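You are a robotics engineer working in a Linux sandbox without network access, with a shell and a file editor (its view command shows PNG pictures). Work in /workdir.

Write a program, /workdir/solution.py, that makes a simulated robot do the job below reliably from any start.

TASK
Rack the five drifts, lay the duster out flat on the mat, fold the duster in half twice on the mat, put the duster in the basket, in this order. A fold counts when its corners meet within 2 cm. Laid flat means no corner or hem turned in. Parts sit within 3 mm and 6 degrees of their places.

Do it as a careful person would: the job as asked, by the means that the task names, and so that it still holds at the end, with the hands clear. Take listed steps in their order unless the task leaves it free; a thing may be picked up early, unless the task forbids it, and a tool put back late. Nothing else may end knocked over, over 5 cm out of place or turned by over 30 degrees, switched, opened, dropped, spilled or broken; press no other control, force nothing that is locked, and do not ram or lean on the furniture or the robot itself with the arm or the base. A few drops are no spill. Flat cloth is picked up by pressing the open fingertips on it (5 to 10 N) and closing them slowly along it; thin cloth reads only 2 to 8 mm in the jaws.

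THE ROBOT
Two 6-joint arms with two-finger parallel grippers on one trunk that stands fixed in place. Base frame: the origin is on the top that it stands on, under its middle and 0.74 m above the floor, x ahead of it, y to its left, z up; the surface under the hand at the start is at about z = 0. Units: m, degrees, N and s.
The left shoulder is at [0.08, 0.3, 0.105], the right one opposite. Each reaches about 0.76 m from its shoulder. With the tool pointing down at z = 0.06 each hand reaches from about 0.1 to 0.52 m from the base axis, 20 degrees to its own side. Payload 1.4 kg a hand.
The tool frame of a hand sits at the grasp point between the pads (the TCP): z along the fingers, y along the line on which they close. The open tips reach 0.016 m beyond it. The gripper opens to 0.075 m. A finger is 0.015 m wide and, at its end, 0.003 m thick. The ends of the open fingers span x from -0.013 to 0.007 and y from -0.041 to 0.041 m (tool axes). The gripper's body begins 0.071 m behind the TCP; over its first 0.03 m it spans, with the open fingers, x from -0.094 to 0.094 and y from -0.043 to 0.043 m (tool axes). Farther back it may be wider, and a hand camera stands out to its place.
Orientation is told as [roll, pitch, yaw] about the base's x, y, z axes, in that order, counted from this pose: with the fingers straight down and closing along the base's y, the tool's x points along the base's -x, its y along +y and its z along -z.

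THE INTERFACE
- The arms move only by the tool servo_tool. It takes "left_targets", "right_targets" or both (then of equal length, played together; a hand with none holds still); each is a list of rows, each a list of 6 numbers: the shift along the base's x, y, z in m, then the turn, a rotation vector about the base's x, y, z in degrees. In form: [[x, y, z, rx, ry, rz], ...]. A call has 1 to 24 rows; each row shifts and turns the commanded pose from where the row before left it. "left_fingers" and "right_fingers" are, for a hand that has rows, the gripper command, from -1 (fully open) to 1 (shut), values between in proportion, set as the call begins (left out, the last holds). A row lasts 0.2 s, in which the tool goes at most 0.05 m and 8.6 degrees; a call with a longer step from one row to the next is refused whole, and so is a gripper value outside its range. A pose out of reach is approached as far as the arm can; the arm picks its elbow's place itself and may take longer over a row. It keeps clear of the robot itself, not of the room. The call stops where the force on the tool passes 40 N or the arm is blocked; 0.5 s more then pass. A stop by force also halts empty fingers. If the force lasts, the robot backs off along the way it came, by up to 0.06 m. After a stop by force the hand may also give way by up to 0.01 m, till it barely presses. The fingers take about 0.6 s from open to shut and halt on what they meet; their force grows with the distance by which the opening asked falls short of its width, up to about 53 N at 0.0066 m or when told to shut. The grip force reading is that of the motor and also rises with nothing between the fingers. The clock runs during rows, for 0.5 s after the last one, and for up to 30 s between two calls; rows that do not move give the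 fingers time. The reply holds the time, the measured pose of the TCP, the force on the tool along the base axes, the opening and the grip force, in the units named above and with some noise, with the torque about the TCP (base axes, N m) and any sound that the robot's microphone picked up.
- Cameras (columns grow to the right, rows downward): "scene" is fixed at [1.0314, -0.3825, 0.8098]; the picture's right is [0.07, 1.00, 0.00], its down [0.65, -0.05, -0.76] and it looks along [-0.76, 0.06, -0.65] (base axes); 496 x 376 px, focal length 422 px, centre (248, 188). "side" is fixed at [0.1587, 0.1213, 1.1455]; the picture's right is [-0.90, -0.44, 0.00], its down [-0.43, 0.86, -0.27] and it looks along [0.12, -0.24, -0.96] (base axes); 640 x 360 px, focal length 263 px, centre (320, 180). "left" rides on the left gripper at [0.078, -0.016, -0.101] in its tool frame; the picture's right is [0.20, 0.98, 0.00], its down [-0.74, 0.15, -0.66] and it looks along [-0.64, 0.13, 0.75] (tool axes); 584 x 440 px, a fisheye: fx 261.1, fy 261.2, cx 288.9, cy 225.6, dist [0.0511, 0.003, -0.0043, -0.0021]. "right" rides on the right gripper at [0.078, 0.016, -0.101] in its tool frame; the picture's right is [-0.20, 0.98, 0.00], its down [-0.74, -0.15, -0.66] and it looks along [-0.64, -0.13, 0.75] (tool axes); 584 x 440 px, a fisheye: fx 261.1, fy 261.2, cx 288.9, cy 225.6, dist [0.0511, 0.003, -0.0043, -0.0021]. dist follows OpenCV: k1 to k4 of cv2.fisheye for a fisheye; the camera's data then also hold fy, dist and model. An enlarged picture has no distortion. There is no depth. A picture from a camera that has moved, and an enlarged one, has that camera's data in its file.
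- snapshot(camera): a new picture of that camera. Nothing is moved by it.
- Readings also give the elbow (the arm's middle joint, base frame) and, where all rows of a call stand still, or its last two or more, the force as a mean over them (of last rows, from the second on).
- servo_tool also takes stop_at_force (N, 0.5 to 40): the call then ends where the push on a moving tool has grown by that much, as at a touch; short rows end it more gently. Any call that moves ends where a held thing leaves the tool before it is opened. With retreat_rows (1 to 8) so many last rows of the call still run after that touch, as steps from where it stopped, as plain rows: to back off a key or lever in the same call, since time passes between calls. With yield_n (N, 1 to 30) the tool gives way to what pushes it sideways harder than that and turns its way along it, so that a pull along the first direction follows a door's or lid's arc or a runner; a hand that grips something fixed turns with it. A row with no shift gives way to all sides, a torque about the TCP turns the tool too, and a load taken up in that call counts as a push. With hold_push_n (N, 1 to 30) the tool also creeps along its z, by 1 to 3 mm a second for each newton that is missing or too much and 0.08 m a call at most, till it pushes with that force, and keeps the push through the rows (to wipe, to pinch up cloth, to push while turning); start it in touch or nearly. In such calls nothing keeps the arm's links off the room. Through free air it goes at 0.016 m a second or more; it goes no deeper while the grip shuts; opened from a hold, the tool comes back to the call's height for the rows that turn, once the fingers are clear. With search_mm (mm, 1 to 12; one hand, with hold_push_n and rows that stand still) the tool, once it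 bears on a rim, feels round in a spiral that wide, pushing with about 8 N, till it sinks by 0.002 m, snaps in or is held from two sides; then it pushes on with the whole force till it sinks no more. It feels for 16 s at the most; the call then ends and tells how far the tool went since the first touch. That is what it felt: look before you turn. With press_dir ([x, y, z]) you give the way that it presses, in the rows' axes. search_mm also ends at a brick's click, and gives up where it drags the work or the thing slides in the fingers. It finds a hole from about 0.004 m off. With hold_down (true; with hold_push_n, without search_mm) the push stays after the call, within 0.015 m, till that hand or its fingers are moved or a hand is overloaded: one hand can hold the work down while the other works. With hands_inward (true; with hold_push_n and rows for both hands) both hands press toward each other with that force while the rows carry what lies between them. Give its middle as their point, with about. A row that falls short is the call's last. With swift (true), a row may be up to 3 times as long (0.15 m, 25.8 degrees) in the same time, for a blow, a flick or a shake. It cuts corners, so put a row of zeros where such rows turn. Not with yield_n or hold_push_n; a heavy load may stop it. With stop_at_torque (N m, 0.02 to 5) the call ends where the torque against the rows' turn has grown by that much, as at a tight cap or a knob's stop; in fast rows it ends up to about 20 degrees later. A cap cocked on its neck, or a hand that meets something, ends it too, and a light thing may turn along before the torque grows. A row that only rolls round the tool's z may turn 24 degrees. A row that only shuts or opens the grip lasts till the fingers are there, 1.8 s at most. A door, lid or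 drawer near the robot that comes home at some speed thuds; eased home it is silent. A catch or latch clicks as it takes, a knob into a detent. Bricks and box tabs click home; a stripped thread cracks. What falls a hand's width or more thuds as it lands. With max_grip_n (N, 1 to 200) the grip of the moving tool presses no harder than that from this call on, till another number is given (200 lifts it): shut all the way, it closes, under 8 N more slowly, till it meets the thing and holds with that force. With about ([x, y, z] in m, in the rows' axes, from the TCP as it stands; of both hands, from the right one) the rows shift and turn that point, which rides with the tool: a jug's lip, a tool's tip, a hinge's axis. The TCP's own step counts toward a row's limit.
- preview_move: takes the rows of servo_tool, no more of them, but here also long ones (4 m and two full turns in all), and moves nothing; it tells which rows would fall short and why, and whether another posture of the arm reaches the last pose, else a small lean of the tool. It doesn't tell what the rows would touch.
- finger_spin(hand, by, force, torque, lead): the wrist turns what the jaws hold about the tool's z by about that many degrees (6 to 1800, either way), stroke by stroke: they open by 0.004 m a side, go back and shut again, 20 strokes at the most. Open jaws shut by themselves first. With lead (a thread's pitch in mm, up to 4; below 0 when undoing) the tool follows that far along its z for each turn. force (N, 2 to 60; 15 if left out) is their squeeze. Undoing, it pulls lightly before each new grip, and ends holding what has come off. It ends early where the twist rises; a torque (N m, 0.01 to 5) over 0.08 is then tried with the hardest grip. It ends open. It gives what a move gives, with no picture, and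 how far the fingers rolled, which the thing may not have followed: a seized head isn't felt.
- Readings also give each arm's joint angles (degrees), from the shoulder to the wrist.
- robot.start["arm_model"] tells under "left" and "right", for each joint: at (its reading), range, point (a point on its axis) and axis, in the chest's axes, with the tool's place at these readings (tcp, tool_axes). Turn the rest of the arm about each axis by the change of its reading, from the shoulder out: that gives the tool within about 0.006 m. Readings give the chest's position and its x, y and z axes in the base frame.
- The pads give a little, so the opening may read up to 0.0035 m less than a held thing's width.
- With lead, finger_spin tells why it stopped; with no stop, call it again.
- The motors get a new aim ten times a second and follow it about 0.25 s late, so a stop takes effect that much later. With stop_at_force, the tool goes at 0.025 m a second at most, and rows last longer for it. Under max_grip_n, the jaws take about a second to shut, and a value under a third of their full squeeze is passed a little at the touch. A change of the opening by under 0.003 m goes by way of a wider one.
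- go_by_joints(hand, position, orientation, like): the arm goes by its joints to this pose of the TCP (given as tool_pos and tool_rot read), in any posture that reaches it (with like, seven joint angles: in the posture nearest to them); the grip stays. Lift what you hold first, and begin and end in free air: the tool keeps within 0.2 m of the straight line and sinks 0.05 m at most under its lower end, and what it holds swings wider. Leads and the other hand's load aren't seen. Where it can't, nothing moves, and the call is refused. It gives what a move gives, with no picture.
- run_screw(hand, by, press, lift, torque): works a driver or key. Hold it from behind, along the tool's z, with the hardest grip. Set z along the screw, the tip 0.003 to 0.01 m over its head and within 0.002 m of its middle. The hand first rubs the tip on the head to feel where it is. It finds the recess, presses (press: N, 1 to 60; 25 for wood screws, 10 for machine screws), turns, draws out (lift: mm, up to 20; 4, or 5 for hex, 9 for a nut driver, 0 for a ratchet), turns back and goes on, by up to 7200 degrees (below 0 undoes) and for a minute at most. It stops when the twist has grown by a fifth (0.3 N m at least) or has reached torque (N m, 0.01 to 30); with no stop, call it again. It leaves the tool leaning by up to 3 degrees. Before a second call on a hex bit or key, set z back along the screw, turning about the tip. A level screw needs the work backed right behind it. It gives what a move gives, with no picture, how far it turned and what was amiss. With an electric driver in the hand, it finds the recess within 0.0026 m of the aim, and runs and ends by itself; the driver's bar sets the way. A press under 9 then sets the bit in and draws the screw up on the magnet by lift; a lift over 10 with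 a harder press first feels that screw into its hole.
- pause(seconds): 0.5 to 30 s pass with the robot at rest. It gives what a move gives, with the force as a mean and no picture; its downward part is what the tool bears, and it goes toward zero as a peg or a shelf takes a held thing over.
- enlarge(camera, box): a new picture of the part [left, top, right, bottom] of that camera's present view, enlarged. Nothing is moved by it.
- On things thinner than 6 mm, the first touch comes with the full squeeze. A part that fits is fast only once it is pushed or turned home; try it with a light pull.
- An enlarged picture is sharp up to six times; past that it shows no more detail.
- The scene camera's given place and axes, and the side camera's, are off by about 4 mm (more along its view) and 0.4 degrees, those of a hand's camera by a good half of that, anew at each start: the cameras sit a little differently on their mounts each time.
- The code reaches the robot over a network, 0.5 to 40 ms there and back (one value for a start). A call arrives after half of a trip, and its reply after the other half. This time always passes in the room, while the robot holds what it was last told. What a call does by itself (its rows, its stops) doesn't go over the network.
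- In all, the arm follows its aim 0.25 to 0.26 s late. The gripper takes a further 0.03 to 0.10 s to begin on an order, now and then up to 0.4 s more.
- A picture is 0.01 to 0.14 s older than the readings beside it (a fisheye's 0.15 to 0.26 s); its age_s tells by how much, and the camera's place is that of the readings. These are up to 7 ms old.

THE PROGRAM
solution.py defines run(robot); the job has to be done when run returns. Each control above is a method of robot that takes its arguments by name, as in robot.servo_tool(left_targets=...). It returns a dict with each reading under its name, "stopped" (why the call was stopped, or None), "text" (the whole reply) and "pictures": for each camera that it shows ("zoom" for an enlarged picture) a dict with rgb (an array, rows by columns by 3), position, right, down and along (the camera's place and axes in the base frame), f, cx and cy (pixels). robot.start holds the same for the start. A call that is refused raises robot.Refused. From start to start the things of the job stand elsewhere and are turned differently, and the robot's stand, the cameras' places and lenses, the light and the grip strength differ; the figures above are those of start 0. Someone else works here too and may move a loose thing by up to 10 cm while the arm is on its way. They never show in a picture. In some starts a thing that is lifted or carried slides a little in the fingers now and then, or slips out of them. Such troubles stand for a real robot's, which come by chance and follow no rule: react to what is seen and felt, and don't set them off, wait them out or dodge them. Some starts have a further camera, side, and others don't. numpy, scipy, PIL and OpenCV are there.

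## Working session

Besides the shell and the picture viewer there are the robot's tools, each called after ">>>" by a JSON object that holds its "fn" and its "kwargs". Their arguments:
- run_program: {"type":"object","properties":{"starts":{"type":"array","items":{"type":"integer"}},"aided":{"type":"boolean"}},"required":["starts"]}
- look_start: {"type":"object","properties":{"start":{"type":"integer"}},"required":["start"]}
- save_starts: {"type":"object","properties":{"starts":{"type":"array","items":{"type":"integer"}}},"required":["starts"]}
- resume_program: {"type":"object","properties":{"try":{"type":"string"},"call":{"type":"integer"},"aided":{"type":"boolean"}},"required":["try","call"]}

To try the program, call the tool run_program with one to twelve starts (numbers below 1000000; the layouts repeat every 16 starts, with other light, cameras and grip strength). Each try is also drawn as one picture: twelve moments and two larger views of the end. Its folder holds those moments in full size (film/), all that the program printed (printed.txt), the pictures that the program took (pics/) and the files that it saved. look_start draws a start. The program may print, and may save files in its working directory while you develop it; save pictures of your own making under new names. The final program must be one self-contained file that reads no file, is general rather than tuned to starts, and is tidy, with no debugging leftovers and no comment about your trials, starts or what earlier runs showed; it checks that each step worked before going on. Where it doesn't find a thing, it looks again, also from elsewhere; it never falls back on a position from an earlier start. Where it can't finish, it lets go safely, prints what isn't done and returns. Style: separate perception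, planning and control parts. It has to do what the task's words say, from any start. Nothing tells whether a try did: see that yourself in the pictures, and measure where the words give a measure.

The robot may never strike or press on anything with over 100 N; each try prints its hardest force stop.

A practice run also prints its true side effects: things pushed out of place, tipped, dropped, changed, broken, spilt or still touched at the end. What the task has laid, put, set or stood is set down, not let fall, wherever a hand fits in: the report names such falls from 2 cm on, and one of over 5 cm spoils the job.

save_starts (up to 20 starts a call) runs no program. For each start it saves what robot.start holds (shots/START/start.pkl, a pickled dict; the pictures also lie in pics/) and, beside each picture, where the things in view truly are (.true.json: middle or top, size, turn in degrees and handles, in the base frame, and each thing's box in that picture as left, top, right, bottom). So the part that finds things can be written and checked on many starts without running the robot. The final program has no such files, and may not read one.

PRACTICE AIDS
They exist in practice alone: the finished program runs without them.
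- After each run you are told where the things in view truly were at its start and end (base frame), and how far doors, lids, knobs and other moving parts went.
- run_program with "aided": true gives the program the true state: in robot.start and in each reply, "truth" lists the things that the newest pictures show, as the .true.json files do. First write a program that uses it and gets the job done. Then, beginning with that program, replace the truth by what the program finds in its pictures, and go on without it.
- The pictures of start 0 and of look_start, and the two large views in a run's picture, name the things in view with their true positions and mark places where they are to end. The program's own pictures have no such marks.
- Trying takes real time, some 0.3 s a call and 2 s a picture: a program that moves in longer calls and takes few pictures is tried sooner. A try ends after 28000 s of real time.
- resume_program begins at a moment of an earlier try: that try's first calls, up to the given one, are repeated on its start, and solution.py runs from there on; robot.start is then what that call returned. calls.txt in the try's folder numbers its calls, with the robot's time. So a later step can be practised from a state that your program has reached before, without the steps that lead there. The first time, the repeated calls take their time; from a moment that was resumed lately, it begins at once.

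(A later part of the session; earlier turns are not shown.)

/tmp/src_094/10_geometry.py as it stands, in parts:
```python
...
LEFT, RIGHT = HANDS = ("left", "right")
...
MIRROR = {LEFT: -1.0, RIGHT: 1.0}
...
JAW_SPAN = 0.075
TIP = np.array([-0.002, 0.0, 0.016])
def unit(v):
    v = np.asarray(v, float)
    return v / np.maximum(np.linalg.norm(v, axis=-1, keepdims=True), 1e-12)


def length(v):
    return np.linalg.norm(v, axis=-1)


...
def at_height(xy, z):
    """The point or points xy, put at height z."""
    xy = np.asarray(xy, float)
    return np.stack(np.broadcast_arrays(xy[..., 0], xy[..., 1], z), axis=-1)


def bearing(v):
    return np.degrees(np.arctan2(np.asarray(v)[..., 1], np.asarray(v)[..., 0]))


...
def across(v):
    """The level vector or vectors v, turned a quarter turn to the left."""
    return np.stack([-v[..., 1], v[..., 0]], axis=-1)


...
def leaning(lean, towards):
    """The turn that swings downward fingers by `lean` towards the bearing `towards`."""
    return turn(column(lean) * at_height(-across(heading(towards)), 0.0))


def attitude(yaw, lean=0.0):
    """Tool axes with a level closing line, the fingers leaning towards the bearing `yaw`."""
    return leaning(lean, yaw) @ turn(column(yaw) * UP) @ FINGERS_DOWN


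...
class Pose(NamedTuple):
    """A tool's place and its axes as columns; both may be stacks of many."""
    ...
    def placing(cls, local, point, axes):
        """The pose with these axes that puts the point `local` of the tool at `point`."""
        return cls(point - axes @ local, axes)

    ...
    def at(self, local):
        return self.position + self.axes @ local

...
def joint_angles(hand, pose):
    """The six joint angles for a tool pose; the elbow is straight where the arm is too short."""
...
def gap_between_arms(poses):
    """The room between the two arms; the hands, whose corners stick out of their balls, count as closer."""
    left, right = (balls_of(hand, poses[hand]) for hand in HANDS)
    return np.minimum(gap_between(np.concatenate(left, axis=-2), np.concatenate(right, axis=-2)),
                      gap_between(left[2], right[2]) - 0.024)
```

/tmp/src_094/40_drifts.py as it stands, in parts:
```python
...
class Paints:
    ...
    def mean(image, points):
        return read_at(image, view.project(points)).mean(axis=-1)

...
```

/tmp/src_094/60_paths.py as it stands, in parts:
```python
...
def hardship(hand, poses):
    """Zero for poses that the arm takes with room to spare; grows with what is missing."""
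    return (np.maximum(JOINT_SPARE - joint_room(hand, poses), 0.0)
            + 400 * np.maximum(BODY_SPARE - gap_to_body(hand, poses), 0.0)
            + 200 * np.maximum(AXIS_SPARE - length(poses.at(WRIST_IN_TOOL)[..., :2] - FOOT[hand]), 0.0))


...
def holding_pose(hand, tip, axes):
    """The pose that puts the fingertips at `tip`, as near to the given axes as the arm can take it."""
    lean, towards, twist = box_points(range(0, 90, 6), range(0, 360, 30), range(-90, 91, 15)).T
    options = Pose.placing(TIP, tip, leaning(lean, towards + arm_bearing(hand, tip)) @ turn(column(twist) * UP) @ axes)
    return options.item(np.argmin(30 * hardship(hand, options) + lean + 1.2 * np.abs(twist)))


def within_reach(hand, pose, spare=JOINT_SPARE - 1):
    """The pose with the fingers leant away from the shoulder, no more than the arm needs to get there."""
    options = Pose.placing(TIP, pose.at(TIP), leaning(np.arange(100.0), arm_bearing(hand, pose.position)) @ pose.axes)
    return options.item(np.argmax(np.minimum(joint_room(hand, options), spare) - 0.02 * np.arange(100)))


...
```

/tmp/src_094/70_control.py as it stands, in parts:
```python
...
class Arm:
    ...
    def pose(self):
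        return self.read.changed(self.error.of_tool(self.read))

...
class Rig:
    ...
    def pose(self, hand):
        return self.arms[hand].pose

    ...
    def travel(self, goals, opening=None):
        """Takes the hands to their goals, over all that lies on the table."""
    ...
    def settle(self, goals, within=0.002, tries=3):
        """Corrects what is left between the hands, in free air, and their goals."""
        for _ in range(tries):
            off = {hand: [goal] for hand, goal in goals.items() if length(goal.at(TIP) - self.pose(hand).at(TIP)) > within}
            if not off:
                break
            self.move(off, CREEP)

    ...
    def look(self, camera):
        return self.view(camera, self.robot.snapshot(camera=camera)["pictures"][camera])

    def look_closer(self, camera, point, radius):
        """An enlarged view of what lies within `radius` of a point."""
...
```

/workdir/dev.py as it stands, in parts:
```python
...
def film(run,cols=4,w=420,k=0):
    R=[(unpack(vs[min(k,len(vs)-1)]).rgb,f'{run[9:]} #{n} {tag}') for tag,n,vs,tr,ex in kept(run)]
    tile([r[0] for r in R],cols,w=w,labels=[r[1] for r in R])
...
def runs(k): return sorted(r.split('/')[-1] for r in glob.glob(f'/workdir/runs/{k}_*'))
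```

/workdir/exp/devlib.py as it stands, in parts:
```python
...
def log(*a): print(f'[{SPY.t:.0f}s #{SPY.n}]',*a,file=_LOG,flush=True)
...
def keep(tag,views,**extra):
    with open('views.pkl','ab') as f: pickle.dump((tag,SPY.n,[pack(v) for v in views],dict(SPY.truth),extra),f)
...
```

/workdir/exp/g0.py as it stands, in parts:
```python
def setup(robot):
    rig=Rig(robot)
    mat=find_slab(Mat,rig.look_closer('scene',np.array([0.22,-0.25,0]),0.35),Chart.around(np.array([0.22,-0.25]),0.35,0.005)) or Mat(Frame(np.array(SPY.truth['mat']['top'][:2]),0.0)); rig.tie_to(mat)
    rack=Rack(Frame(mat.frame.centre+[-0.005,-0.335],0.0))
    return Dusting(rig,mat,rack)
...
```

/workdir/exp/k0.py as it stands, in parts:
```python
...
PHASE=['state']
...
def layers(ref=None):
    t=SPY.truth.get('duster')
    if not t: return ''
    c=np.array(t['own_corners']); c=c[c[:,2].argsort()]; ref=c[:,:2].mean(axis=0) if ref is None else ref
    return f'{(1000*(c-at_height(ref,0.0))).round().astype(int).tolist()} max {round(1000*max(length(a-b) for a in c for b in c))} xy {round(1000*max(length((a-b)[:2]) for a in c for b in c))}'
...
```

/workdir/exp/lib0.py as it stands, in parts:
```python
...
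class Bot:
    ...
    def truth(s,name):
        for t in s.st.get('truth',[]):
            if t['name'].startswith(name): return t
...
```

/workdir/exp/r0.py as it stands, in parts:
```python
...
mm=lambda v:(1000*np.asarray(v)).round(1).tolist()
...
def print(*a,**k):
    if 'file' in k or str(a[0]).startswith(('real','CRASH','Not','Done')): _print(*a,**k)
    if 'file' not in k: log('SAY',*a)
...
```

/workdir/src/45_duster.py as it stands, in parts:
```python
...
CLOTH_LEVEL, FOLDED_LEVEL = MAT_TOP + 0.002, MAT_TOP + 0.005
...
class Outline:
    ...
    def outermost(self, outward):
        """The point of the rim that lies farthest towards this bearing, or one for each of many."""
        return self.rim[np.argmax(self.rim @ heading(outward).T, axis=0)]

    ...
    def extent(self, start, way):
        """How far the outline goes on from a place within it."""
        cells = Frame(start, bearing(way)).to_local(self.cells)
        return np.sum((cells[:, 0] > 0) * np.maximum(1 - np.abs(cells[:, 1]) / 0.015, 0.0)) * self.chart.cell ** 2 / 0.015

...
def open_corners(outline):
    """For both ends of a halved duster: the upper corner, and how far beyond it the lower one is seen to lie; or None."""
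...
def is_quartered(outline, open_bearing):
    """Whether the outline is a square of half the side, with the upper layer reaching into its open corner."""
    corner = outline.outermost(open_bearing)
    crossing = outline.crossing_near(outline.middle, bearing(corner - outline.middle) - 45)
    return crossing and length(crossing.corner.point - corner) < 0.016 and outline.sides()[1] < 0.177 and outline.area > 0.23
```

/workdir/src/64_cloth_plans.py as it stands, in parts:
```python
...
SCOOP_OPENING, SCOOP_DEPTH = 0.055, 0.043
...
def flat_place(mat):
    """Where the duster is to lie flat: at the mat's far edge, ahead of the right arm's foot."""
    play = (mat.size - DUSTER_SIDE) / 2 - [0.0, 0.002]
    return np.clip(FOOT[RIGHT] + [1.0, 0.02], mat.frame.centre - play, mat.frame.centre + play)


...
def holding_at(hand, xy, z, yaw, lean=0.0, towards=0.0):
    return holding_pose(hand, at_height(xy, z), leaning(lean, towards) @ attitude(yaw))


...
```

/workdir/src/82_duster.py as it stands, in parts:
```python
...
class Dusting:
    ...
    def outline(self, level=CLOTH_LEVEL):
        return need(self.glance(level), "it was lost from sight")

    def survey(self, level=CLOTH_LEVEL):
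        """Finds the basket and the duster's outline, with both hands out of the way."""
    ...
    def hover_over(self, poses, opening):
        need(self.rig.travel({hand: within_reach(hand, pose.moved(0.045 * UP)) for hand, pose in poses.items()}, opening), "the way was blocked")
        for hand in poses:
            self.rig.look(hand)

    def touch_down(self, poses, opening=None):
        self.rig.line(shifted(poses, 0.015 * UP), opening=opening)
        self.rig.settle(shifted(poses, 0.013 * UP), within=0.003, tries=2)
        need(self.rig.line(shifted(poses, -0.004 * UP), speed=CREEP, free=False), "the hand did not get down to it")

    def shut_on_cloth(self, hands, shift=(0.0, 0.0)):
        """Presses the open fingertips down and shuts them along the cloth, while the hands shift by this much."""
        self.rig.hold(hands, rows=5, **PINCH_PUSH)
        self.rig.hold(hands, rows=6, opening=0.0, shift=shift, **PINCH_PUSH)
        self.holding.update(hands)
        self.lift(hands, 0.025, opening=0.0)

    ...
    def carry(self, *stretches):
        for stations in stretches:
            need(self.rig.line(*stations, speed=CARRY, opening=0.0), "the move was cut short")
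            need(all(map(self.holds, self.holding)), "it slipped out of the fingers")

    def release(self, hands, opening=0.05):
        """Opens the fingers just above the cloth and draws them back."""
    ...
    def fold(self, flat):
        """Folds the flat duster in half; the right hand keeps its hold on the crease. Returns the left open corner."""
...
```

View /workdir/my/m.png

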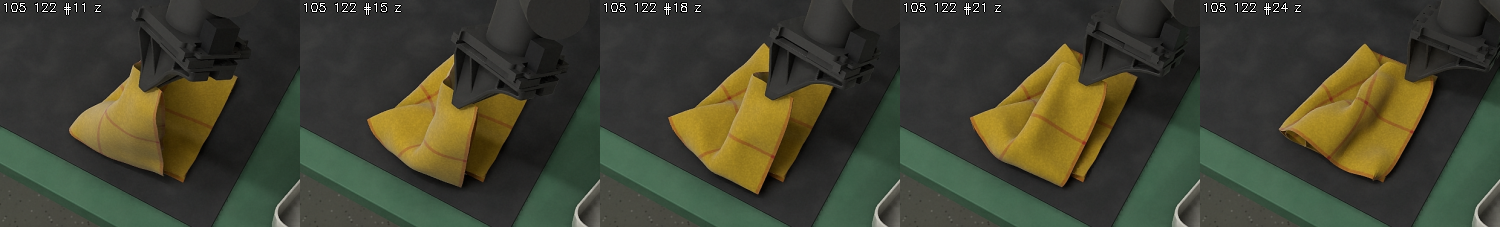

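```bash
cd /workdir && cat > exp/z1.py <<'E'
VAR=dict()
def Z(D,tag='',r=0.15):
    keep('z',[D.rig.look_closer('scene',at_height(flat_place(D.mat)+[0.07,0.07],0.05),r)]); log('SAY',tag,mm(D.rig.pose(RIGHT).at(TIP)),layers())
def book(D):
    rig=D.rig; D.holding={RIGHT}; o=D.outline(); H=rig.pose(RIGHT).at(TIP)[:2]
    O=np.array([H[0],o.middle[1]]); r=O[1]-H[1]; log('SAY O',mm(O),mm(r)); el=VAR.get('el',60); gr=VAR.get('gr',0.01)
    def st(a):
        s,c=np.sin(np.radians(a)),np.cos(np.radians(a))
        return {RIGHT:holding_at(RIGHT,O+[(r+gr)*s*np.cos(np.radians(el)),-(r-0.004*a/180)*c],0.018+(r+gr-0.015)*s*np.sin(np.radians(el)),-88+a,30)}
    for aa in ((25,45,70,90),(110,135),(160,180)):
        D.carry([st(a) for a in aa]); rig.look(RIGHT); rig.settle(st(aa[-1]),0.004,1); Z(D,'book')
    D.release([RIGHT],0.02)
def sweep_pose(h,p,d,side=0,yaw=90):
    spot=at_height(p+(SCOOP_DEPTH-SCOOP_OPENING/2)*d,CLOTH_LEVEL+0.0001*abs(side))
    return within_reach(h,Pose.placing(TIP,spot,leaning(side,bearing(d)+90)@leaning(5,bearing(d))@attitude(bearing(d)+yaw)))
def one(D):
    rig=D.rig; o=D.survey(FOLDED_LEVEL); Z(D,'free'); a,b=o.outermost(225),o.outermost(135); d=-across(unit(b-a)); m=(a+b)/2+0.04*d; m=m-o.extent(m,-d)*d
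    P={RIGHT:sweep_pose(RIGHT,m,d)}
    D.hover_over(P,JAW_SPAN); D.touch_down(P,SCOOP_OPENING); D.shut_on_cloth([RIGHT],SCOOP_OPENING/2*d); Z(D,'swept')
    for part in VAR.get('way',[[(0.04,0.09,0),(0.15,0.16,0),(0.2,0.175,0)],[(0.195,0.15,0),(0.14,0.12,10),(0.09,0.085,20)],[(0.025,0.04,30),(0.0,0.016,30)]]):
        D.carry([{RIGHT:holding_at(RIGHT,m+[x,0],z,90,l)} for x,z,l in part]); Z(D,'hang')
    D.release([RIGHT],0.025); o=D.survey(FOLDED_LEVEL); Z(D,'end'); is_quartered(o,45)
def two(D):
    rig=D.rig; o=D.survey(FOLDED_LEVEL); Z(D,'free'); a,b=o.outermost(225),o.outermost(135); u=unit(b-a); d=-across(u); ins=VAR.get('ins',0.014)
    P={}
    for h,p in ((RIGHT,a+ins*u),(LEFT,b-ins*u)):
        P[h]=sweep_pose(h,p,d,MIRROR[h]*VAR.get('side',{RIGHT:30,LEFT:33})[h],MIRROR[h]*90)
    log('SAY gap',gap_between_arms(P),length(P[LEFT].at(TIP)-P[RIGHT].at(TIP)),[hardship(h,P[h]) for h in P])
    D.hover_over(P,SCOOP_OPENING); D.touch_down(P,SCOOP_OPENING); D.shut_on_cloth(HANDS,SCOOP_OPENING/2*d); Z(D,'swept')
    for h in HANDS: keep('z',[rig.look_closer(h,rig.pose(h).at(TIP),0.06)])
    span=length(P[LEFT].at(TIP)-P[RIGHT].at(TIP))+VAR.get('extra',0.0); m=(a+b)/2
    for part in VAR.get('way',[[(0.04,0.09,0),(0.15,0.16,0),(0.2,0.175,0)],[(0.195,0.15,0),(0.14,0.12,10),(0.09,0.085,20)],[(0.025,0.04,25),(0.0,0.018,25)]]):
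        D.carry([{h:within_reach(h,Pose.placing(TIP,at_height(m+[x,-MIRROR[h]*span/2],z),leaning(l,0)@attitude(MIRROR[h]*90,32))) for h in HANDS} for x,z,l in part]); Z(D,'hang')
    D.release(HANDS,0.025); o=D.survey(FOLDED_LEVEL); Z(D,'end'); is_quartered(o,45)
def main(robot):
    D=setup(robot); PHASE[0]='x'; log(VAR)
    for f in VAR['do']: globals()[f](D)
E
./var z1 "do=['book','one']"; python3 - <<'E'
from dev import *
def sweep_pose(h,p,d,side=0,yaw=90):
    spot=at_height(p+(SCOOP_DEPTH-SCOOP_OPENING/2)*d,CLOTH_LEVEL+0.0001*abs(side))
    return within_reach(h,Pose.placing(TIP,spot,leaning(side,bearing(d)+90)@leaning(5,bearing(d))@attitude(bearing(d)+yaw)))
d=np.array([1.,0])
for sr,sl in ((10,25),(20,30),(30,33)):
  for yr in (90,-90):
    for yl in (90,-90):
        P={RIGHT:sweep_pose(RIGHT,np.array([.235,-.27]),d,sr,yr),LEFT:sweep_pose(LEFT,np.array([.235,-.143]),d,-sl,yl)}
        print(sr,sl,yr,yl,round(gap_between_arms(P),3),[(round(float(hardship(h,P[h])),1),joint_angles(h,P[h]).round()) for h in P])
E
```

```text
10 25 90 90 -0.025 [(0.0, array([ 13., -19., 143.,  48.,  81., -76.])), (43.6, array([ 62.,  23., 111.,  22.,  83., 155.]))]
10 25 90 -90 -0.037 [(0.0, array([ 13., -19., 143.,  48.,  81., -76.])), (0.0, array([ 67.,  34.,  86.,  36.,  85., -21.]))]
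10 25 -90 90 -0.074 [(0.0, array([-14., -16., 145.,  48.,  79.,  77.])), (43.6, array([ 62.,  23., 111.,  22.,  83., 155.]))]
10 25 -90 -90 -0.047 [(0.0, array([-14., -16., 145.,  48.,  79.,  77.])), (0.0, array([ 67.,  34.,  86.,  36.,  85., -21.]))]
20 30 90 90 -0.004 [(0.0, array([  2., -20., 144.,  50.,  70., -86.])), (43.9, array([ 61.,  21., 117.,  13.,  81., 155.]))]
20 30 90 -90 -0.008 [(0.0, array([  2., -20., 144.,  50.,  70., -86.])), (0.0, array([ 66.,  30.,  93.,  27.,  83., -21.]))]
20 30 -90 90 -0.036 [(0.0, array([-22., -10., 144.,  49.,  70.,  68.])), (43.9, array([ 61.,  21., 117.,  13.,  81., 155.]))]
20 30 -90 -90 -0.014 [(0.0, array([-22., -10., 144.,  49.,  70.,  68.])), (0.0, array([ 66.,  30.,  93.,  27.,  83., -21.]))]
30 33 90 90 0.02 [(0.0, array([ -8., -17., 144.,  52.,  60., -96.])), (44.1, array([ 61.,  21., 120.,   8.,  79., 155.]))]
30 33 90 -90 0.019 [(0.0, array([ -8., -17., 144.,  52.,  60., -96.])), (0.0, array([ 65.,  28.,  97.,  22.,  82., -21.]))]
30 33 -90 90 -0.0 [(0.0, array([-29.,  -2., 142.,  50.,  61.,  59.])), (44.1, array([ 61.,  21., 120.,   8.,  79., 155.]))]
30 33 -90 -90 0.018 [(0.0, array([-29.,  -2., 142.,  50.,  61.,  59.])), (0.0, array([ 65.,  28.,  97.,  22.,  82., -21.]))]
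```

>>> {"fn": "resume_program", "kwargs": {"try": "104_start122", "call": 465, "aided": true}}

```text
start 122: the program ran to its end; ended at 580 s after 59 calls; force stops 0; side effects: none; picture: runs/106_start122/film.png
truly, at the start (base frame, m): red bearing drift middle [0.448, -0.59, 0.025], turned -13.0 degrees; purple bearing drift middle [0.331, -0.599, 0.025], turned 35.0 degrees; blue bearing drift middle [0.282, -0.725, 0.025], turned -172.0 degrees; green bearing drift middle [0.322, -0.54, 0.025], turned 99.0 degrees; orange bearing drift middle [0.421, -0.654, 0.025], turned 47.0 degrees; duster middle [0.21, -0.313, 0.023], its own corners [[0.149, -0.327, 0.005], [0.118, -0.255, 0.009], [0.226, -0.354, 0.048], [0.298, -0.379, 0.004]], 23% lying open; mat top [0.22, -0.3, 0.003], turned 90.0 degrees; cloth basket top [0.304, 0.116, 0.004], turned 77.0 degrees; basket middle [0.304, 0.116, 0.02], turned 77.0 degrees; clipboard middle [-0.105, -0.72, 0.009], turned 176.0 degrees
truly, at the end (base frame, m): red bearing drift middle [0.227, -0.683, 0.033], turned -37.0 degrees; purple bearing drift middle [0.227, -0.635, 0.033], turned 20.0 degrees; blue bearing drift middle [0.227, -0.587, 0.033], turned -172.0 degrees; green bearing drift middle [0.175, -0.663, 0.033], turned 35.0 degrees; orange bearing drift middle [0.175, -0.607, 0.033], turned 17.0 degrees; duster middle [0.296, -0.183, 0.013], its own corners [[0.354, -0.1, 0.004], [0.361, -0.118, 0.006], [0.35, -0.11, 0.004], [0.384, -0.13, 0.004]], 26% lying open; mat top [0.22, -0.3, 0.003], turned 90.0 degrees; cloth basket top [0.304, 0.116, 0.004], turned 77.0 degrees; basket middle [0.304, 0.116, 0.02], turned 77.0 degrees
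real 123 cpu 6
```

```bash
cd /workdir && ./shown 1 5 300
```

```text
106_start122
[512s #3] {'do': ['book', 'one']}
[512s #6] SAY O [236.9, -276.2] 161.8
[518s #10] SAY book [321.4, -276.6, 154.2] [[-6, 77, 4], [-9, 76, 11], [7, -72, 32], [10, -81, 35]] max 162 xy 159
[522s #14] SAY book [299.6, -163.1, 113.4] [[5, 2, 4], [4, -30, 4], [-3, 14, 4], [-6, 13, 11]] max 45 xy 45
[526s #18] SAY book [238.0, -118.5, 18.9] [[5, -3, 4], [1, 20, 5], [-3, 3, 5], [-5, -19, 7]] max 40 xy 39
[537s #29] SAY free [249.0, -368.6, 236.4] [[1, 21, 4], [5, -4, 4], [-3, 3, 5], [-5, -19, 8]] max 41 xy 40
[560s #41]   shut {'right': (0.0029, 52.0)}
[560s #42] SAY swept [237.3, -183.5, 31.7] [[-12, 25, 4], [-5, 4, 4], [22, -13, 4], [-4, -15, 8]] max 51 xy 51
[563s #44] SAY hang [424.7, -179.4, 180.0] [[0, -12, 29], [5, -2, 61], [-7, -1, 70], [2, 15, 73]] max 52 xy 27
[566s #46] SAY hang [314.7, -177.9, 84.7] [[-12, 10, 4], [2, 0, 4], [-14, 5, 4], [23, -16, 4]] max 44 xy 44
[568s #48] SAY hang [227.7, -177.6, 18.3] [[-10, 13, 4], [-11, 5, 4], [23, -15, 4], [-1, -3, 7]] max 43 xy 43
[579s #59] SAY end [255.0, -372.6, 237.5] [[-8, 14, 4], [-12, 5, 4], [22, -16, 4], [-1, -3, 6]] max 42 xy 42
[579s #59]   QUART False 10 [159.2, 179.4] 0.266 [[-8, 14, 4], [-12, 5, 4], [22, -16, 4], [-1, -3, 6]] max 42 xy 42
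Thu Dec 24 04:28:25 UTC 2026
```

View /workdir/my/m.png

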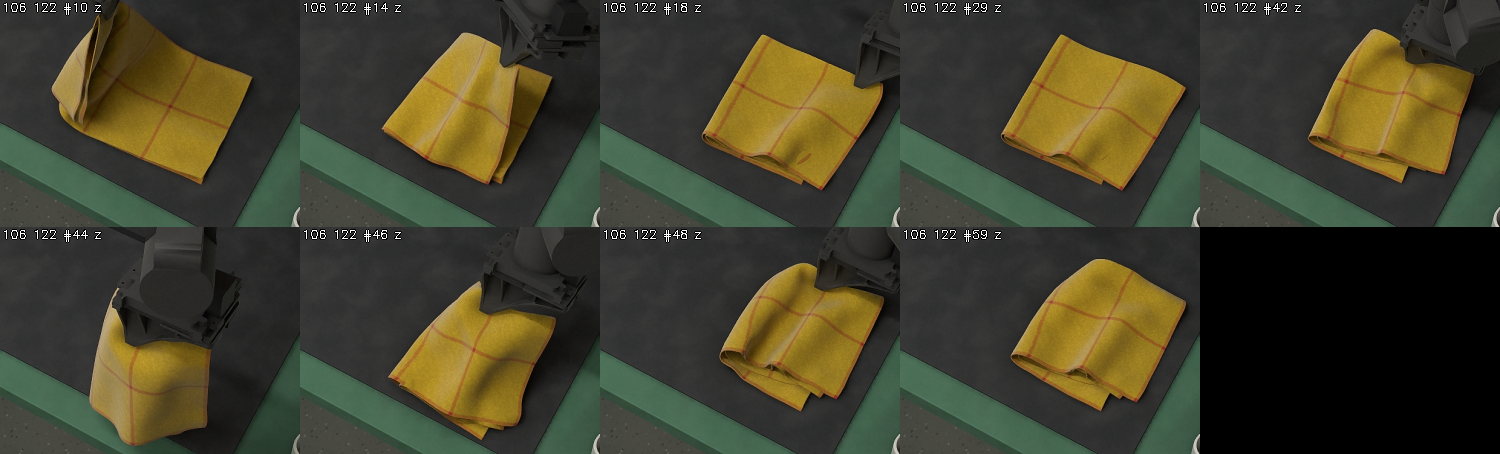

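```bash
cd /workdir; cat exp/d1.py; cut -c1-150 runs/058*/log.txt | grep -v "'name'" | head -30; python3 - <<'E'
from dev import *
film(runs('058')[0],cols=5,w=300)
E
```

```text
NAMES=['red','purple','blue','green','orange']
def true_drift(i):
    t=SPY.truth[NAMES[i]+' bearing drift']; return Drift(i,np.array(t['centre']),UP),t['tilt']
A_POSE=[-25,-15,100,79,98,75]; B_POSE=[-90,0,88,79,82,-110]
def zoomtip(rig): return rig.view(RIGHT,rig.robot.enlarge(camera=RIGHT,box=[199,135,379,271])['pictures']['zoom']) if 0 else View(rig.robot.enlarge(camera=RIGHT,box=[199,135,379,271])['pictures']['zoom'])
def main(robot):
    rig=Rig(robot); h=RIGHT
    rig.travel({h:tool_pose(h,B_POSE)},opening=JAW_SPAN)
    v=rig.look_closer('scene',np.array([0.24,-0.36,0]),0.33)
    mat=find_slab(Mat,v,Chart(np.array([-0.15,-0.85]),np.array([0.6,0.45]),0.005)); rig.slabs.append(mat); tie(v,[mat],v.position,np.zeros(6),np.diag(np.repeat([0.006,0.5],3)**2))
    rack=find_slab(Rack,v,Chart(np.array([0.0,-0.95]),np.array([0.5,-0.3]),0.003)); rig.slabs.append(rack); log(mat.frame,rack.frame,mat.frame.to_local(rack.frame.centre))
    m0=np.array(SPY.truth['mat']['top'][:2]); mine=lambda d:d._replace(centre=at_height(mat.frame.to_base(d.centre[:2]-m0),d.centre[2]))
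    zone=at_height(rack.frame.centre+[0.07,-0.02],0.02); ex=dict(mat=mat.frame.__dict__,rack=rack.frame.__dict__)
    def survey():
        rig.travel({h:tool_pose(h,B_POSE)},opening=JAW_SPAN); vs=[rig.look_closer('scene',zone,0.2),rig.look(h)]
        rig.travel({h:tool_pose(h,A_POSE)}); vs+=[rig.look_closer('scene',zone,0.2),rig.look(h)]; keep('survey',vs,**ex)
    survey(); todo=set(range(5))
    while todo:
        D=[mine(true_drift(i)[0]) for i in range(5)]; balls={i:obstacles(D[:i]+D[i+1:],rack) for i in todo}
        G={i:grasp_for(h,D[i],balls[i]) for i in todo}; i=min(G,key=lambda i:G[i][0]); todo.remove(i); d=D[i]; g=G[i][1]; w=2*d.radius
        if true_drift(i)[1]>20: continue
        rig.travel({h:within_reach(h,g.moved(0.045*UP))},opening=w+0.035); v=rig.look(h); d=mine(true_drift(i)[0]); f=centred_on_face(v,d,0.02); keep('hover',[v],i=i,**ex)
        log('HOVER',i,'cost',round(G[i][0]),'moved',(1000*(d.centre-D[i].centre)).round(),'err',f and (1000*(f.centre-d.centre)).round(1)); f=f or d
        if length(f.centre-D[i].centre)>0.012:
            g=grasp_for(h,f,balls[i])[1]; rig.travel({h:within_reach(h,g.moved(0.045*UP))}); rig.look(h)
        else: g=g.moved(f.centre-D[i].centre)
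        near=within_reach(h,g.moved(0.028*UP)); rig.line({h:near},opening=w+WIDE_MARGIN); rig.settle({h:near},0.003,2)
        rig.line({h:g},speed=0.06); v=rig.look(h); pre=f.in_tool(rig.pose(h)).head
        rig.hold([h],1,opening=0); v=rig.look(h); f2=centred_on_face(v,f,0.012); keep('grasp',[v,zoomtip(rig)],i=i,pose=tuple(rig.pose(h)),**ex)
        held=(f2 or f).in_tool(rig.pose(h)); log('  GRASP w',round(1000*(rig.opening(h)-w),1),SPY.last[h+'_grasp_force'],'pre',(1000*pre).round(1),'head',f2 and (1000*held.head).round(1),'axis',held.axis,'tilt',true_drift(i)[1])
        ax=unit(held.axis*[1,0,1]); held=Drift(i,held.head-0.025*ax,ax)
        seat=standing_pose(h,held,at_height(rack.socket(i),rack.top),balls[i])
        rig.travel({h:seat.moved(0.036*UP)})
        if rig.opening(h)<w-0.005:
            rig.hold([h],10); keep('lost',[rig.look_closer('scene',zone,0.2),rig.look(h)],**ex); log('  LOST',SPY.truth[NAMES[i]+' bearing drift']); continue
        for k,z in enumerate((0.028,0.023)):
            v=rig.look(h,[rack]); P=rig.pose(h); f3=centred_on_face(v,held.in_base(P),0.015); t=mine(true_drift(i)[0])
            if k==0: keep('over',[v,zoomtip(rig)],i=i,pose=tuple(P),**ex)
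            log('  OVER slide',f3 and (1000*(f3.in_tool(P).centre-held.centre)).round(1),'true-est',(1000*(t.centre-held.in_base(P).centre)).round(1),'foot',(1000*(held.in_base(P).foot-at_height(rack.socket(i),0))).round(1),'tilt',true_drift(i)[1])
            rig.move({h:[seat.moved(z*UP)]},CREEP)
        rig.settle({h:seat.moved(0.023*UP)},0.0015,2); log('  SET',(1000*(held.in_base(rig.pose(h)).foot-at_height(rack.socket(i),0))).round(1))
        rig.line({h:seat},speed=CREEP,free=False); ft=held.in_base(rig.pose(h)).foot; log('  DOWN',(1000*(ft-at_height(rack.socket(i),0))).round(1),SPY.last[h+'_wrist_force'])
        if ft[2]>0.013:
            rig.hold([h],5,hold_push_n=10,search_mm=5,press_dir=[0,0,-1]); ft=held.in_base(rig.pose(h)).foot; log('  SEARCH',(1000*(ft-at_height(rack.socket(i),0))).round(1))
        rig.hold([h],1,opening=w+NARROW_MARGIN); rig.line({h:rig.pose(h).moved(0.05*UP)},free=False); rack.filled[i]=True
        v=rig.look(h); keep('done',[v],i=i,**ex); t,tl=true_drift(i); log('  DONE',(1000*(mine(t).centre-at_height(rack.socket(i),0))).round(1),tl,t.centre)
    survey()
[587s #10] STATE TRUE [[0.419, -0.103, 0.009], [0.42, -0.106, 0.004], [0.416, -0.423, 0.004], [0.417, -0.418, 0.012]] 0.51 0.012
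[587s #10]   area 0.53 [160.5, 324.0] 01:6 23:9 open 0.51 [([268.7, -426.6], 0.31), ([420.2, -426.6], 0.28), ([423.2, -107.1], 0.25), ([265.7, -110.1]
[587s #12] cross [ 0.344 -0.267] 0.3132736089794799 0.07800116591229429 0.08100121075507484 0.16051153355871076 0.1608094966430649
[597s #16]   down {'right': ([279.5, -268.1, 10.6], -0.8)}
[599s #19]   press {'right': ([280.3, -268.7, 11.1], 9.1, -0.5)}
[607s #21]   shut {'right': (0.0022, 55.4)}
[607s #24] z TRUE [[0.398, -0.127, 0.008], [0.407, -0.105, 0.004], [0.407, -0.422, 0.004], [0.404, -0.389, 0.009]] 0.45 0.056
[607s #24] 01:24 23:34 open 0.45
[616s #30]   down {'right': ([350.0, -268.5, 9.5], 0.0)}
[618s #33]   press {'right': ([351.8, -267.1, 10.2], 11.1, -0.2)}
[625s #35]   shut {'right': (0.0026, 6.3)}
[625s #38] z TRUE [[0.41, -0.164, 0.008], [0.407, -0.105, 0.004], [0.407, -0.422, 0.004], [0.404, -0.369, 0.006]] 0.43 0.065
[625s #38] 01:59 23:53 open 0.43
[627s #42] z TRUE [[0.411, -0.248, 0.012], [0.401, -0.107, 0.004], [0.407, -0.422, 0.004], [0.402, -0.292, 0.006]] 0.39 0.129
[627s #42] 03:45 open 0.39
[629s #46] z TRUE [[0.403, -0.305, 0.081], [0.311, -0.177, 0.004], [0.398, -0.425, 0.004], [0.407, -0.327, 0.074]] 0.26 0.207
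[629s #46] 03:23 open 0.26
[633s #50] z TRUE [[0.414, -0.216, 0.004], [0.312, -0.177, 0.004], [0.359, -0.359, 0.004], [0.417, -0.221, 0.006]] 0.27 0.052
[633s #50] 03:6 open 0.27
[642s #57] STATE TRUE [[0.414, -0.216, 0.004], [0.312, -0.177, 0.004], [0.359, -0.359, 0.004], [0.418, -0.221, 0.006]] 0.28 0.047
[642s #57]   area 0.29 [167.5, 261.5] 03:7 open 0.28
[642s #59] SAY real 95 cpu 5
```

View /workdir/my/m.png

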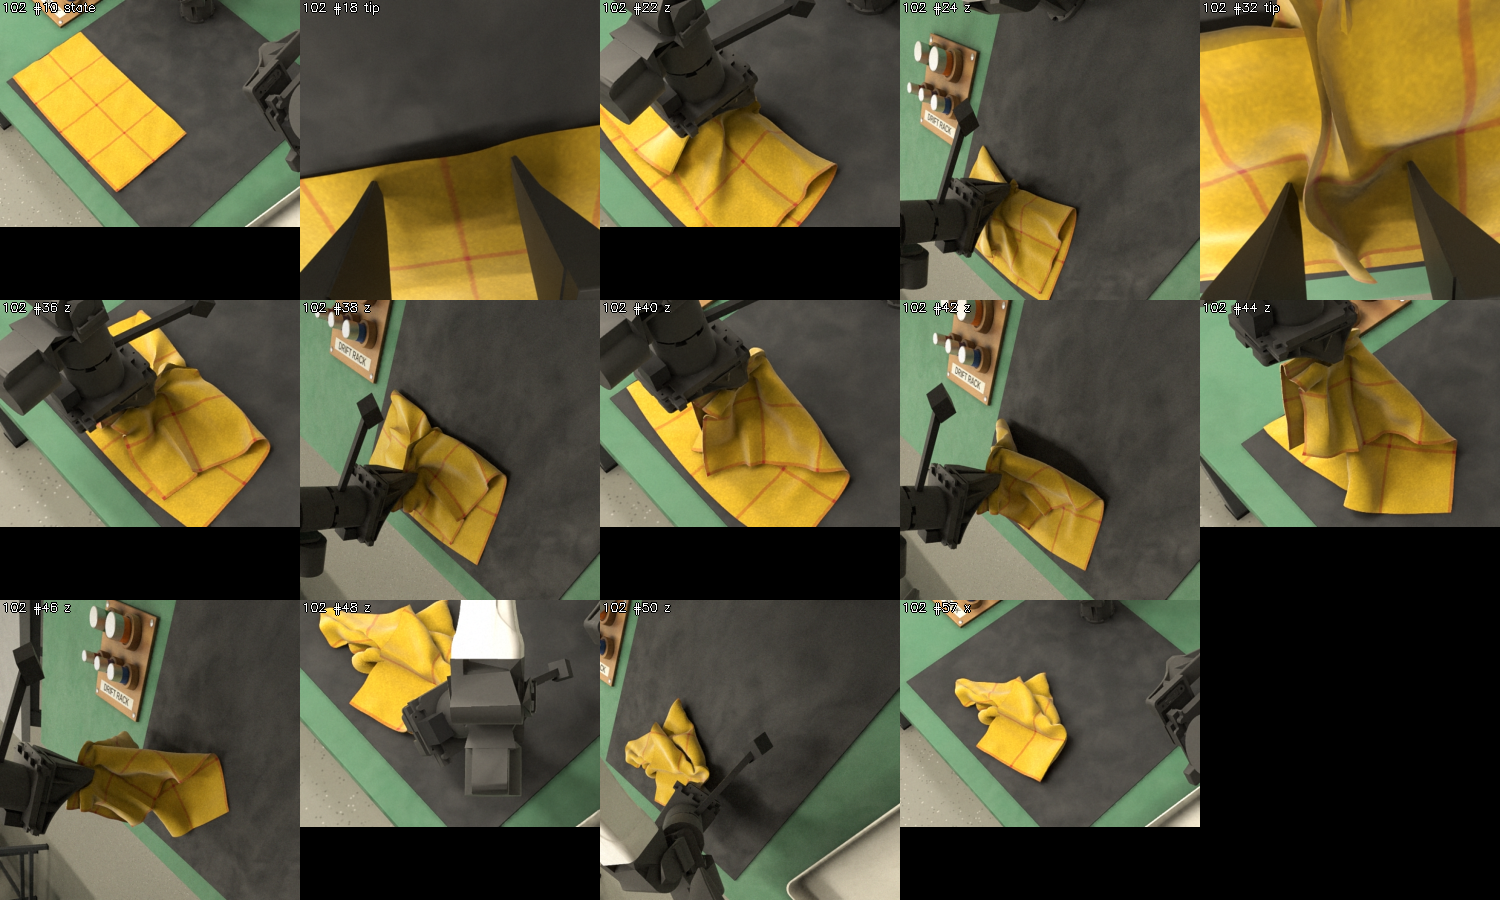

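```bash
cd /workdir && cat > exp/z2.py <<'E'
VAR=dict()
IDS={}
def rel(tag=''):
    t=SPY.truth['duster']; c=np.array(t['own_corners'])
    if not IDS:
        o=np.argsort(c[:,1]); r=sorted(o[:2],key=lambda i:c[i,2]); l=sorted(o[2:],key=lambda i:c[i,2]); IDS.update(C=r[0],D=r[1],A=l[0],B=l[1],ref=c[l].mean(axis=0)*[1,1,0])
    q=(1000*(c-IDS['ref'])).round().astype(int)
    log('SAY',tag,*[k+str(q[IDS[k]].tolist()).replace(' ','') for k in 'CD'+'AB'*bool(np.abs(q[[IDS['A'],IDS['B']],:2]).max()>4)],'max',round(1000*max(length(a-b) for a in c for b in c)))
def go(D,corner,part,pic=True):
    rig=D.rig; st=[{RIGHT:holding_at(RIGHT,corner+[x/1000,y/1000],z/1000,*r)} for x,y,z,*r in part]
    D.carry(st); rig.look(RIGHT); rig.settle(st[-1],0.004,1)
    v=rig.look_closer('scene',at_height(corner-[0.05,0.07],0.05),0.14)
    if pic: keep('z',[v])
    if pic==2: keep('z',[rig.look_closer(LEFT,at_height(corner-[0.05,0.05],0.05),0.11)])
    rel(str(part[-1]).replace(' ',''))
def begin(robot):
    D=setup(robot); rig=D.rig
    if VAR.get('flat'): corner=D.fold(D.survey())
    else:
        D.holding={RIGHT}; PHASE[0]='x'; upper,shift=open_corners(D.outline())[1]; corner=upper.point+shift/2
    rel(); PHASE[0]='x'
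    if VAR.get('side'): rig.travel({LEFT:holding_pose(LEFT,at_height(corner+[-0.03,0.12],0.12),attitude(-80,25))},JAW_SPAN)
    return D,corner
def main(robot):
    D,corner=begin(robot)
    for part in VAR['way']: go(D,corner,*(part if isinstance(part[0],list) else (part if isinstance(part,list) else [part],0)))
E
./var z2 "side=1,way=[(-100,-250,120,-53,0),([(-55,-185,160,-3,10),(-25,-110,172,32,25),(-17,-54,168,55,35)],2),(-17,-54,168,75,35),([(-17,-54,168,95,35)],2),(-17,-54,168,95,15),(-17,-54,168,75,0),([(-17,-35,168,75,20)],2),(-17,-20,168,75,20),([(10,-30,168,75,20)],2),(25,-30,165,75,20),(-40,-30,165,75,20),([(-60,-30,160,75,30)],2)]"
```

```text
(no output)
```

>>> {"fn": "resume_program", "kwargs": {"try": "104_start122", "call": 465, "aided": true}}

```text
start 122: the program ran to its end; ended at 543 s after 54 calls; force stops 0; side effects: duster is still touched; picture: runs/107_start122/film.png
truly, at the start (base frame, m): red bearing drift middle [0.448, -0.59, 0.025], turned -13.0 degrees; purple bearing drift middle [0.331, -0.599, 0.025], turned 35.0 degrees; blue bearing drift middle [0.282, -0.725, 0.025], turned -172.0 degrees; green bearing drift middle [0.322, -0.54, 0.025], turned 99.0 degrees; orange bearing drift middle [0.421, -0.654, 0.025], turned 47.0 degrees; duster middle [0.21, -0.313, 0.023], its own corners [[0.149, -0.327, 0.005], [0.118, -0.255, 0.009], [0.226, -0.354, 0.048], [0.298, -0.379, 0.004]], 23% lying open; mat top [0.22, -0.3, 0.003], turned 90.0 degrees; cloth basket top [0.304, 0.116, 0.004], turned 77.0 degrees; basket middle [0.304, 0.116, 0.02], turned 77.0 degrees; clipboard middle [-0.105, -0.72, 0.009], turned 176.0 degrees
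truly, at the end (base frame, m): red bearing drift middle [0.227, -0.683, 0.033], turned -37.0 degrees; purple bearing drift middle [0.227, -0.635, 0.033], turned 20.0 degrees; blue bearing drift middle [0.227, -0.587, 0.033], turned -172.0 degrees; green bearing drift middle [0.175, -0.663, 0.033], turned 35.0 degrees; orange bearing drift middle [0.175, -0.607, 0.033], turned 17.0 degrees; duster middle [0.329, -0.179, 0.045], its own corners [[0.308, -0.115, 0.04], [0.296, -0.119, 0.034], [0.384, -0.13, 0.012], [0.387, -0.129, 0.004]], 20% lying open; mat top [0.22, -0.3, 0.003], turned 90.0 degrees; cloth basket top [0.304, 0.116, 0.004], turned 77.0 degrees; basket middle [0.304, 0.116, 0.02], turned 77.0 degrees
real 73 cpu 5
```

```bash
cd /workdir && ./shown 1 4 370
```

```text
107_start122
[512s #6]   OPEN 0 [0.1, -1.5] true [1.0, -1.0, -7.0] upper err [-0.6, 11.0]
[512s #6]   OPEN 1 [0.1, -1.5] true [3.0, 1.0, -8.0] upper err [-0.4, 9.1]
[512s #6] SAY  C[7,-314,8] D[6,-314,15] max 315
[521s #11] SAY (-100,-250,120,-53,0) C[-66,-294,4] D[-66,-294,6] max 300
[525s #16] SAY (-17,-54,168,55,35) C[-3,-11,42] D[-47,-19,36] max 60
[527s #19] SAY (-17,-54,168,75,35) C[-45,1,47] D[-64,-12,42] max 75
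[529s #24] SAY (-17,-54,168,95,35) C[-43,-5,38] D[-58,-17,34] max 67
[531s #27] SAY (-17,-54,168,95,15) C[-44,-6,43] D[-62,-19,40] max 74
[533s #30] SAY (-17,-54,168,75,0) C[-34,9,47] D[-41,10,45] max 59
[535s #35] SAY (-17,-35,168,75,20) C[-37,34,55] D[-60,18,48] max 77
[536s #38] SAY (-17,-20,168,75,20) C[-38,54,61] D[-70,27,54] max 91
[538s #43] SAY (10,-30,168,75,20) C[-12,42,62] D[-35,19,56] max 74
[539s #46] SAY (25,-30,165,75,20) C[29,48,45] D[25,46,42] max 71
[541s #49] SAY (-40,-30,165,75,20) C[-66,19,41] D[-78,16,36] max 85
[543s #54] SAY (-60,-30,160,75,30) C[-80,12,40] D[-92,9,34] max 96
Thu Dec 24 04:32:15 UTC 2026
```

View /workdir/my/m.png

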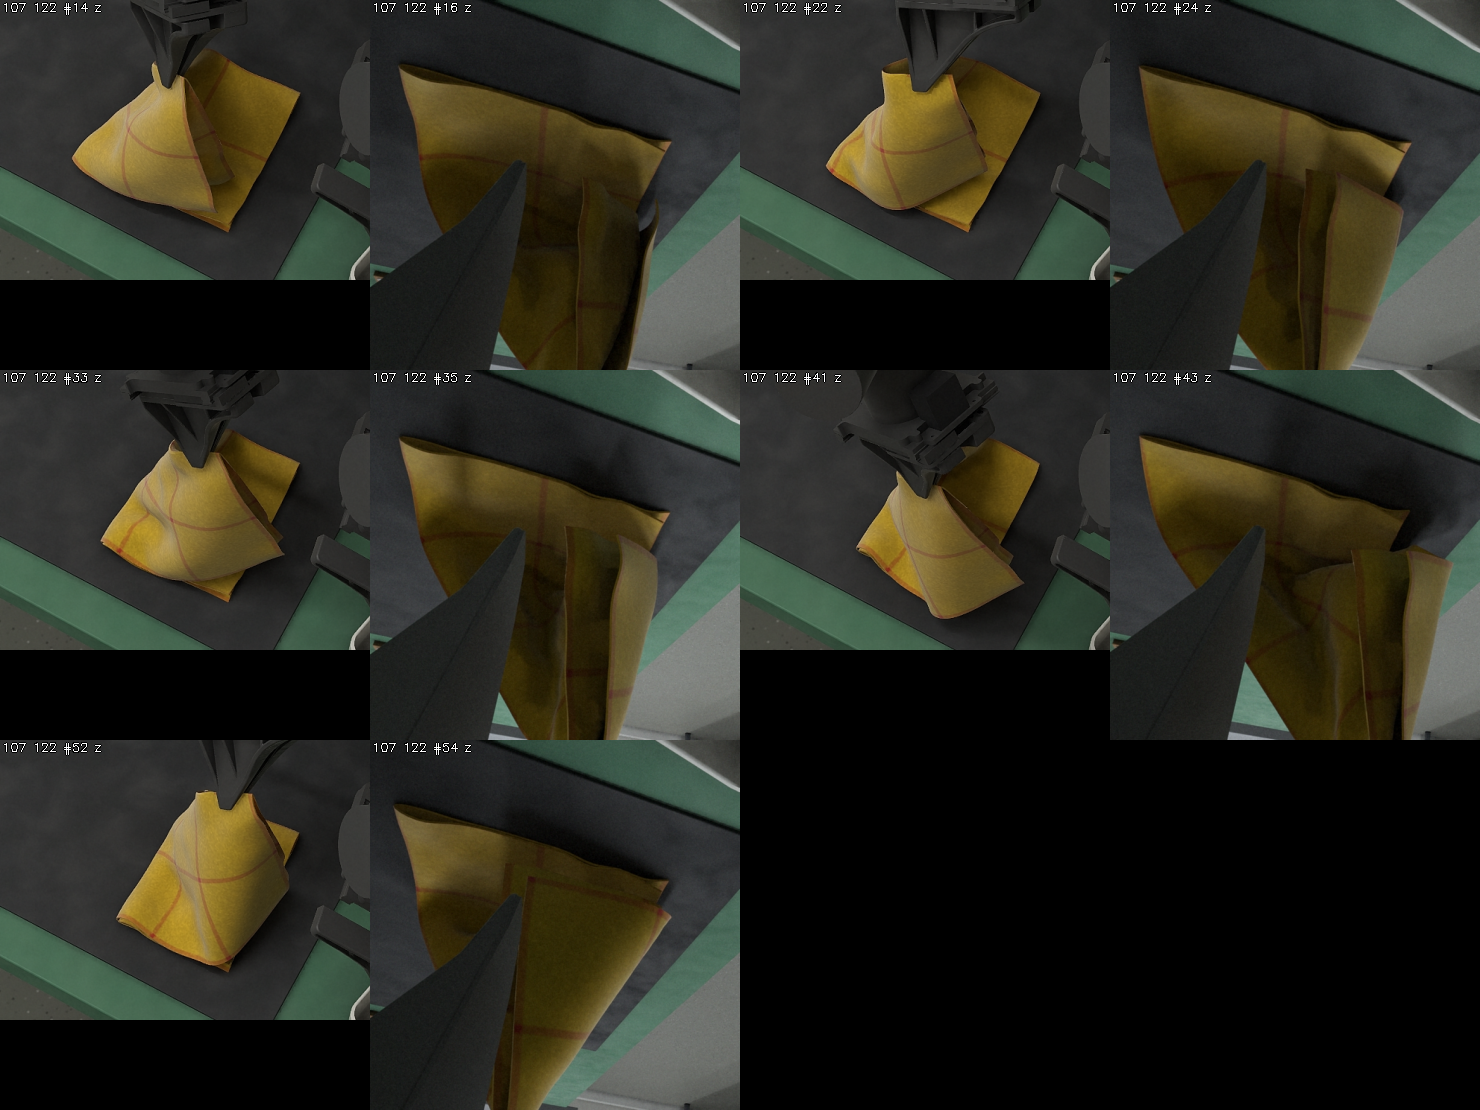

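```bash
cd /workdir && ./var z2 "way=[(-100,-250,120,-53,0),([(-65,-185,155,-20,10),(-40,-110,160,0,20),(-35,-54,155,10,25)],1),(-35,-54,155,25,25),([(-35,-54,155,40,25)],1),(-35,-54,155,25,0),(-35,-54,155,25,45),([(-60,-50,145,25,35)],1),([(-60,-50,145,5,35)],1),(-60,-35,145,5,35),([(-60,-35,145,-15,35)],1),(-60,-35,145,25,35),(-60,-35,145,45,35),(-17,-54,155,25,25),([(-17,-54,155,40,25)],1)]"
```

```text
(no output)
```

>>> {"fn": "resume_program", "kwargs": {"try": "104_start122", "call": 465, "aided": true}}

```text
start 122: the program ran to its end; ended at 548 s after 54 calls; force stops 0; side effects: duster is still touched; picture: runs/108_start122/film.png
truly, at the start (base frame, m): red bearing drift middle [0.448, -0.59, 0.025], turned -13.0 degrees; purple bearing drift middle [0.331, -0.599, 0.025], turned 35.0 degrees; blue bearing drift middle [0.282, -0.725, 0.025], turned -172.0 degrees; green bearing drift middle [0.322, -0.54, 0.025], turned 99.0 degrees; orange bearing drift middle [0.421, -0.654, 0.025], turned 47.0 degrees; duster middle [0.21, -0.313, 0.023], its own corners [[0.149, -0.327, 0.005], [0.118, -0.255, 0.009], [0.226, -0.354, 0.048], [0.298, -0.379, 0.004]], 23% lying open; mat top [0.22, -0.3, 0.003], turned 90.0 degrees; cloth basket top [0.304, 0.116, 0.004], turned 77.0 degrees; basket middle [0.304, 0.116, 0.02], turned 77.0 degrees; clipboard middle [-0.105, -0.72, 0.009], turned 176.0 degrees
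truly, at the end (base frame, m): red bearing drift middle [0.227, -0.683, 0.033], turned -37.0 degrees; purple bearing drift middle [0.227, -0.635, 0.033], turned 20.0 degrees; blue bearing drift middle [0.227, -0.587, 0.033], turned -172.0 degrees; green bearing drift middle [0.175, -0.663, 0.033], turned 35.0 degrees; orange bearing drift middle [0.175, -0.607, 0.033], turned 17.0 degrees; duster middle [0.339, -0.193, 0.043], its own corners [[0.399, -0.135, 0.027], [0.355, -0.129, 0.027], [0.384, -0.13, 0.011], [0.387, -0.129, 0.004]], 20% lying open; mat top [0.22, -0.3, 0.003], turned 90.0 degrees; cloth basket top [0.304, 0.116, 0.004], turned 77.0 degrees; basket middle [0.304, 0.116, 0.02], turned 77.0 degrees
real 78 cpu 4
```

```bash
cd /workdir && ./shown 1 6 250
```

```text
108_start122
[512s #6]   OPEN 0 [0.1, -1.5] true [1.0, -1.0, -7.0] upper err [-0.7, 10.9]
[512s #6]   OPEN 1 [0.1, -1.5] true [3.0, 1.0, -8.0] upper err [-0.5, 9.0]
[512s #6] SAY  C[7,-314,8] D[6,-314,15] max 315
[517s #10] SAY (-100,-250,120,-53,0) C[-66,-294,4] D[-64,-294,12] max 299
[522s #14] SAY (-35,-54,155,10,25) C[34,-45,33] D[25,-39,29] max 63
[525s #18] SAY (-35,-54,155,25,25) C[16,-30,27] D[7,-26,24] max 40
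[527s #21] SAY (-35,-54,155,40,25) C[7,-20,26] D[-5,-23,22] max 30
[528s #24] SAY (-35,-54,155,25,0) C[19,-34,24] D[-8,-32,21] max 43
[532s #28] SAY (-35,-54,155,25,45) C[1,10,48] D[-42,-12,31] max 50
[535s #32] SAY (-60,-50,145,25,35) C[-18,-9,21] D[-42,-14,14] max 44
[537s #36] SAY (-60,-50,145,5,35) C[-4,-7,29] D[-31,-6,21] max 35
[539s #39] SAY (-60,-35,145,5,35) C[-1,-2,27] D[-24,-1,19] max 27
[540s #42] SAY (-60,-35,145,-15,35) C[4,4,34] D[-21,9,25] max 31
[543s #45] SAY (-60,-35,145,25,35) C[-11,7,26] D[-31,6,19] max 34
[544s #48] SAY (-60,-35,145,45,35) C[-29,2,17] D[-44,-3,11] max 44
[546s #51] SAY (-17,-54,155,25,25) C[20,-3,30] D[-18,7,27] max 39
[548s #54] SAY (-17,-54,155,40,25) C[12,-8,27] D[-33,-2,27] max 44
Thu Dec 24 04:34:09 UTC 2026
```

View /workdir/my/m.png

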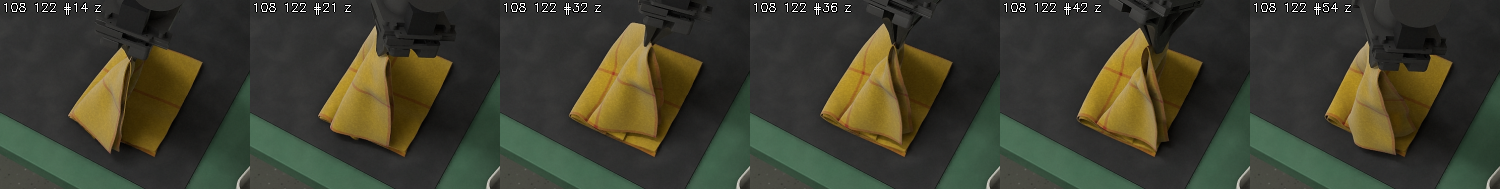

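```bash
cd /workdir; ./var z2 "way=[(-100,-250,120,-53,0),([(-65,-185,155,-20,10),(-45,-110,160,0,20),(-40,-54,153,10,25),(-42,-35,140,15,25)],1),([(-50,-27,126,25,25)],1),([(-75,-26,110,45,25)],1),([(-110,-27,75,70,25)],1),([(-138,-28,20,92,30)],1)]"
```

```text
(no output)
```

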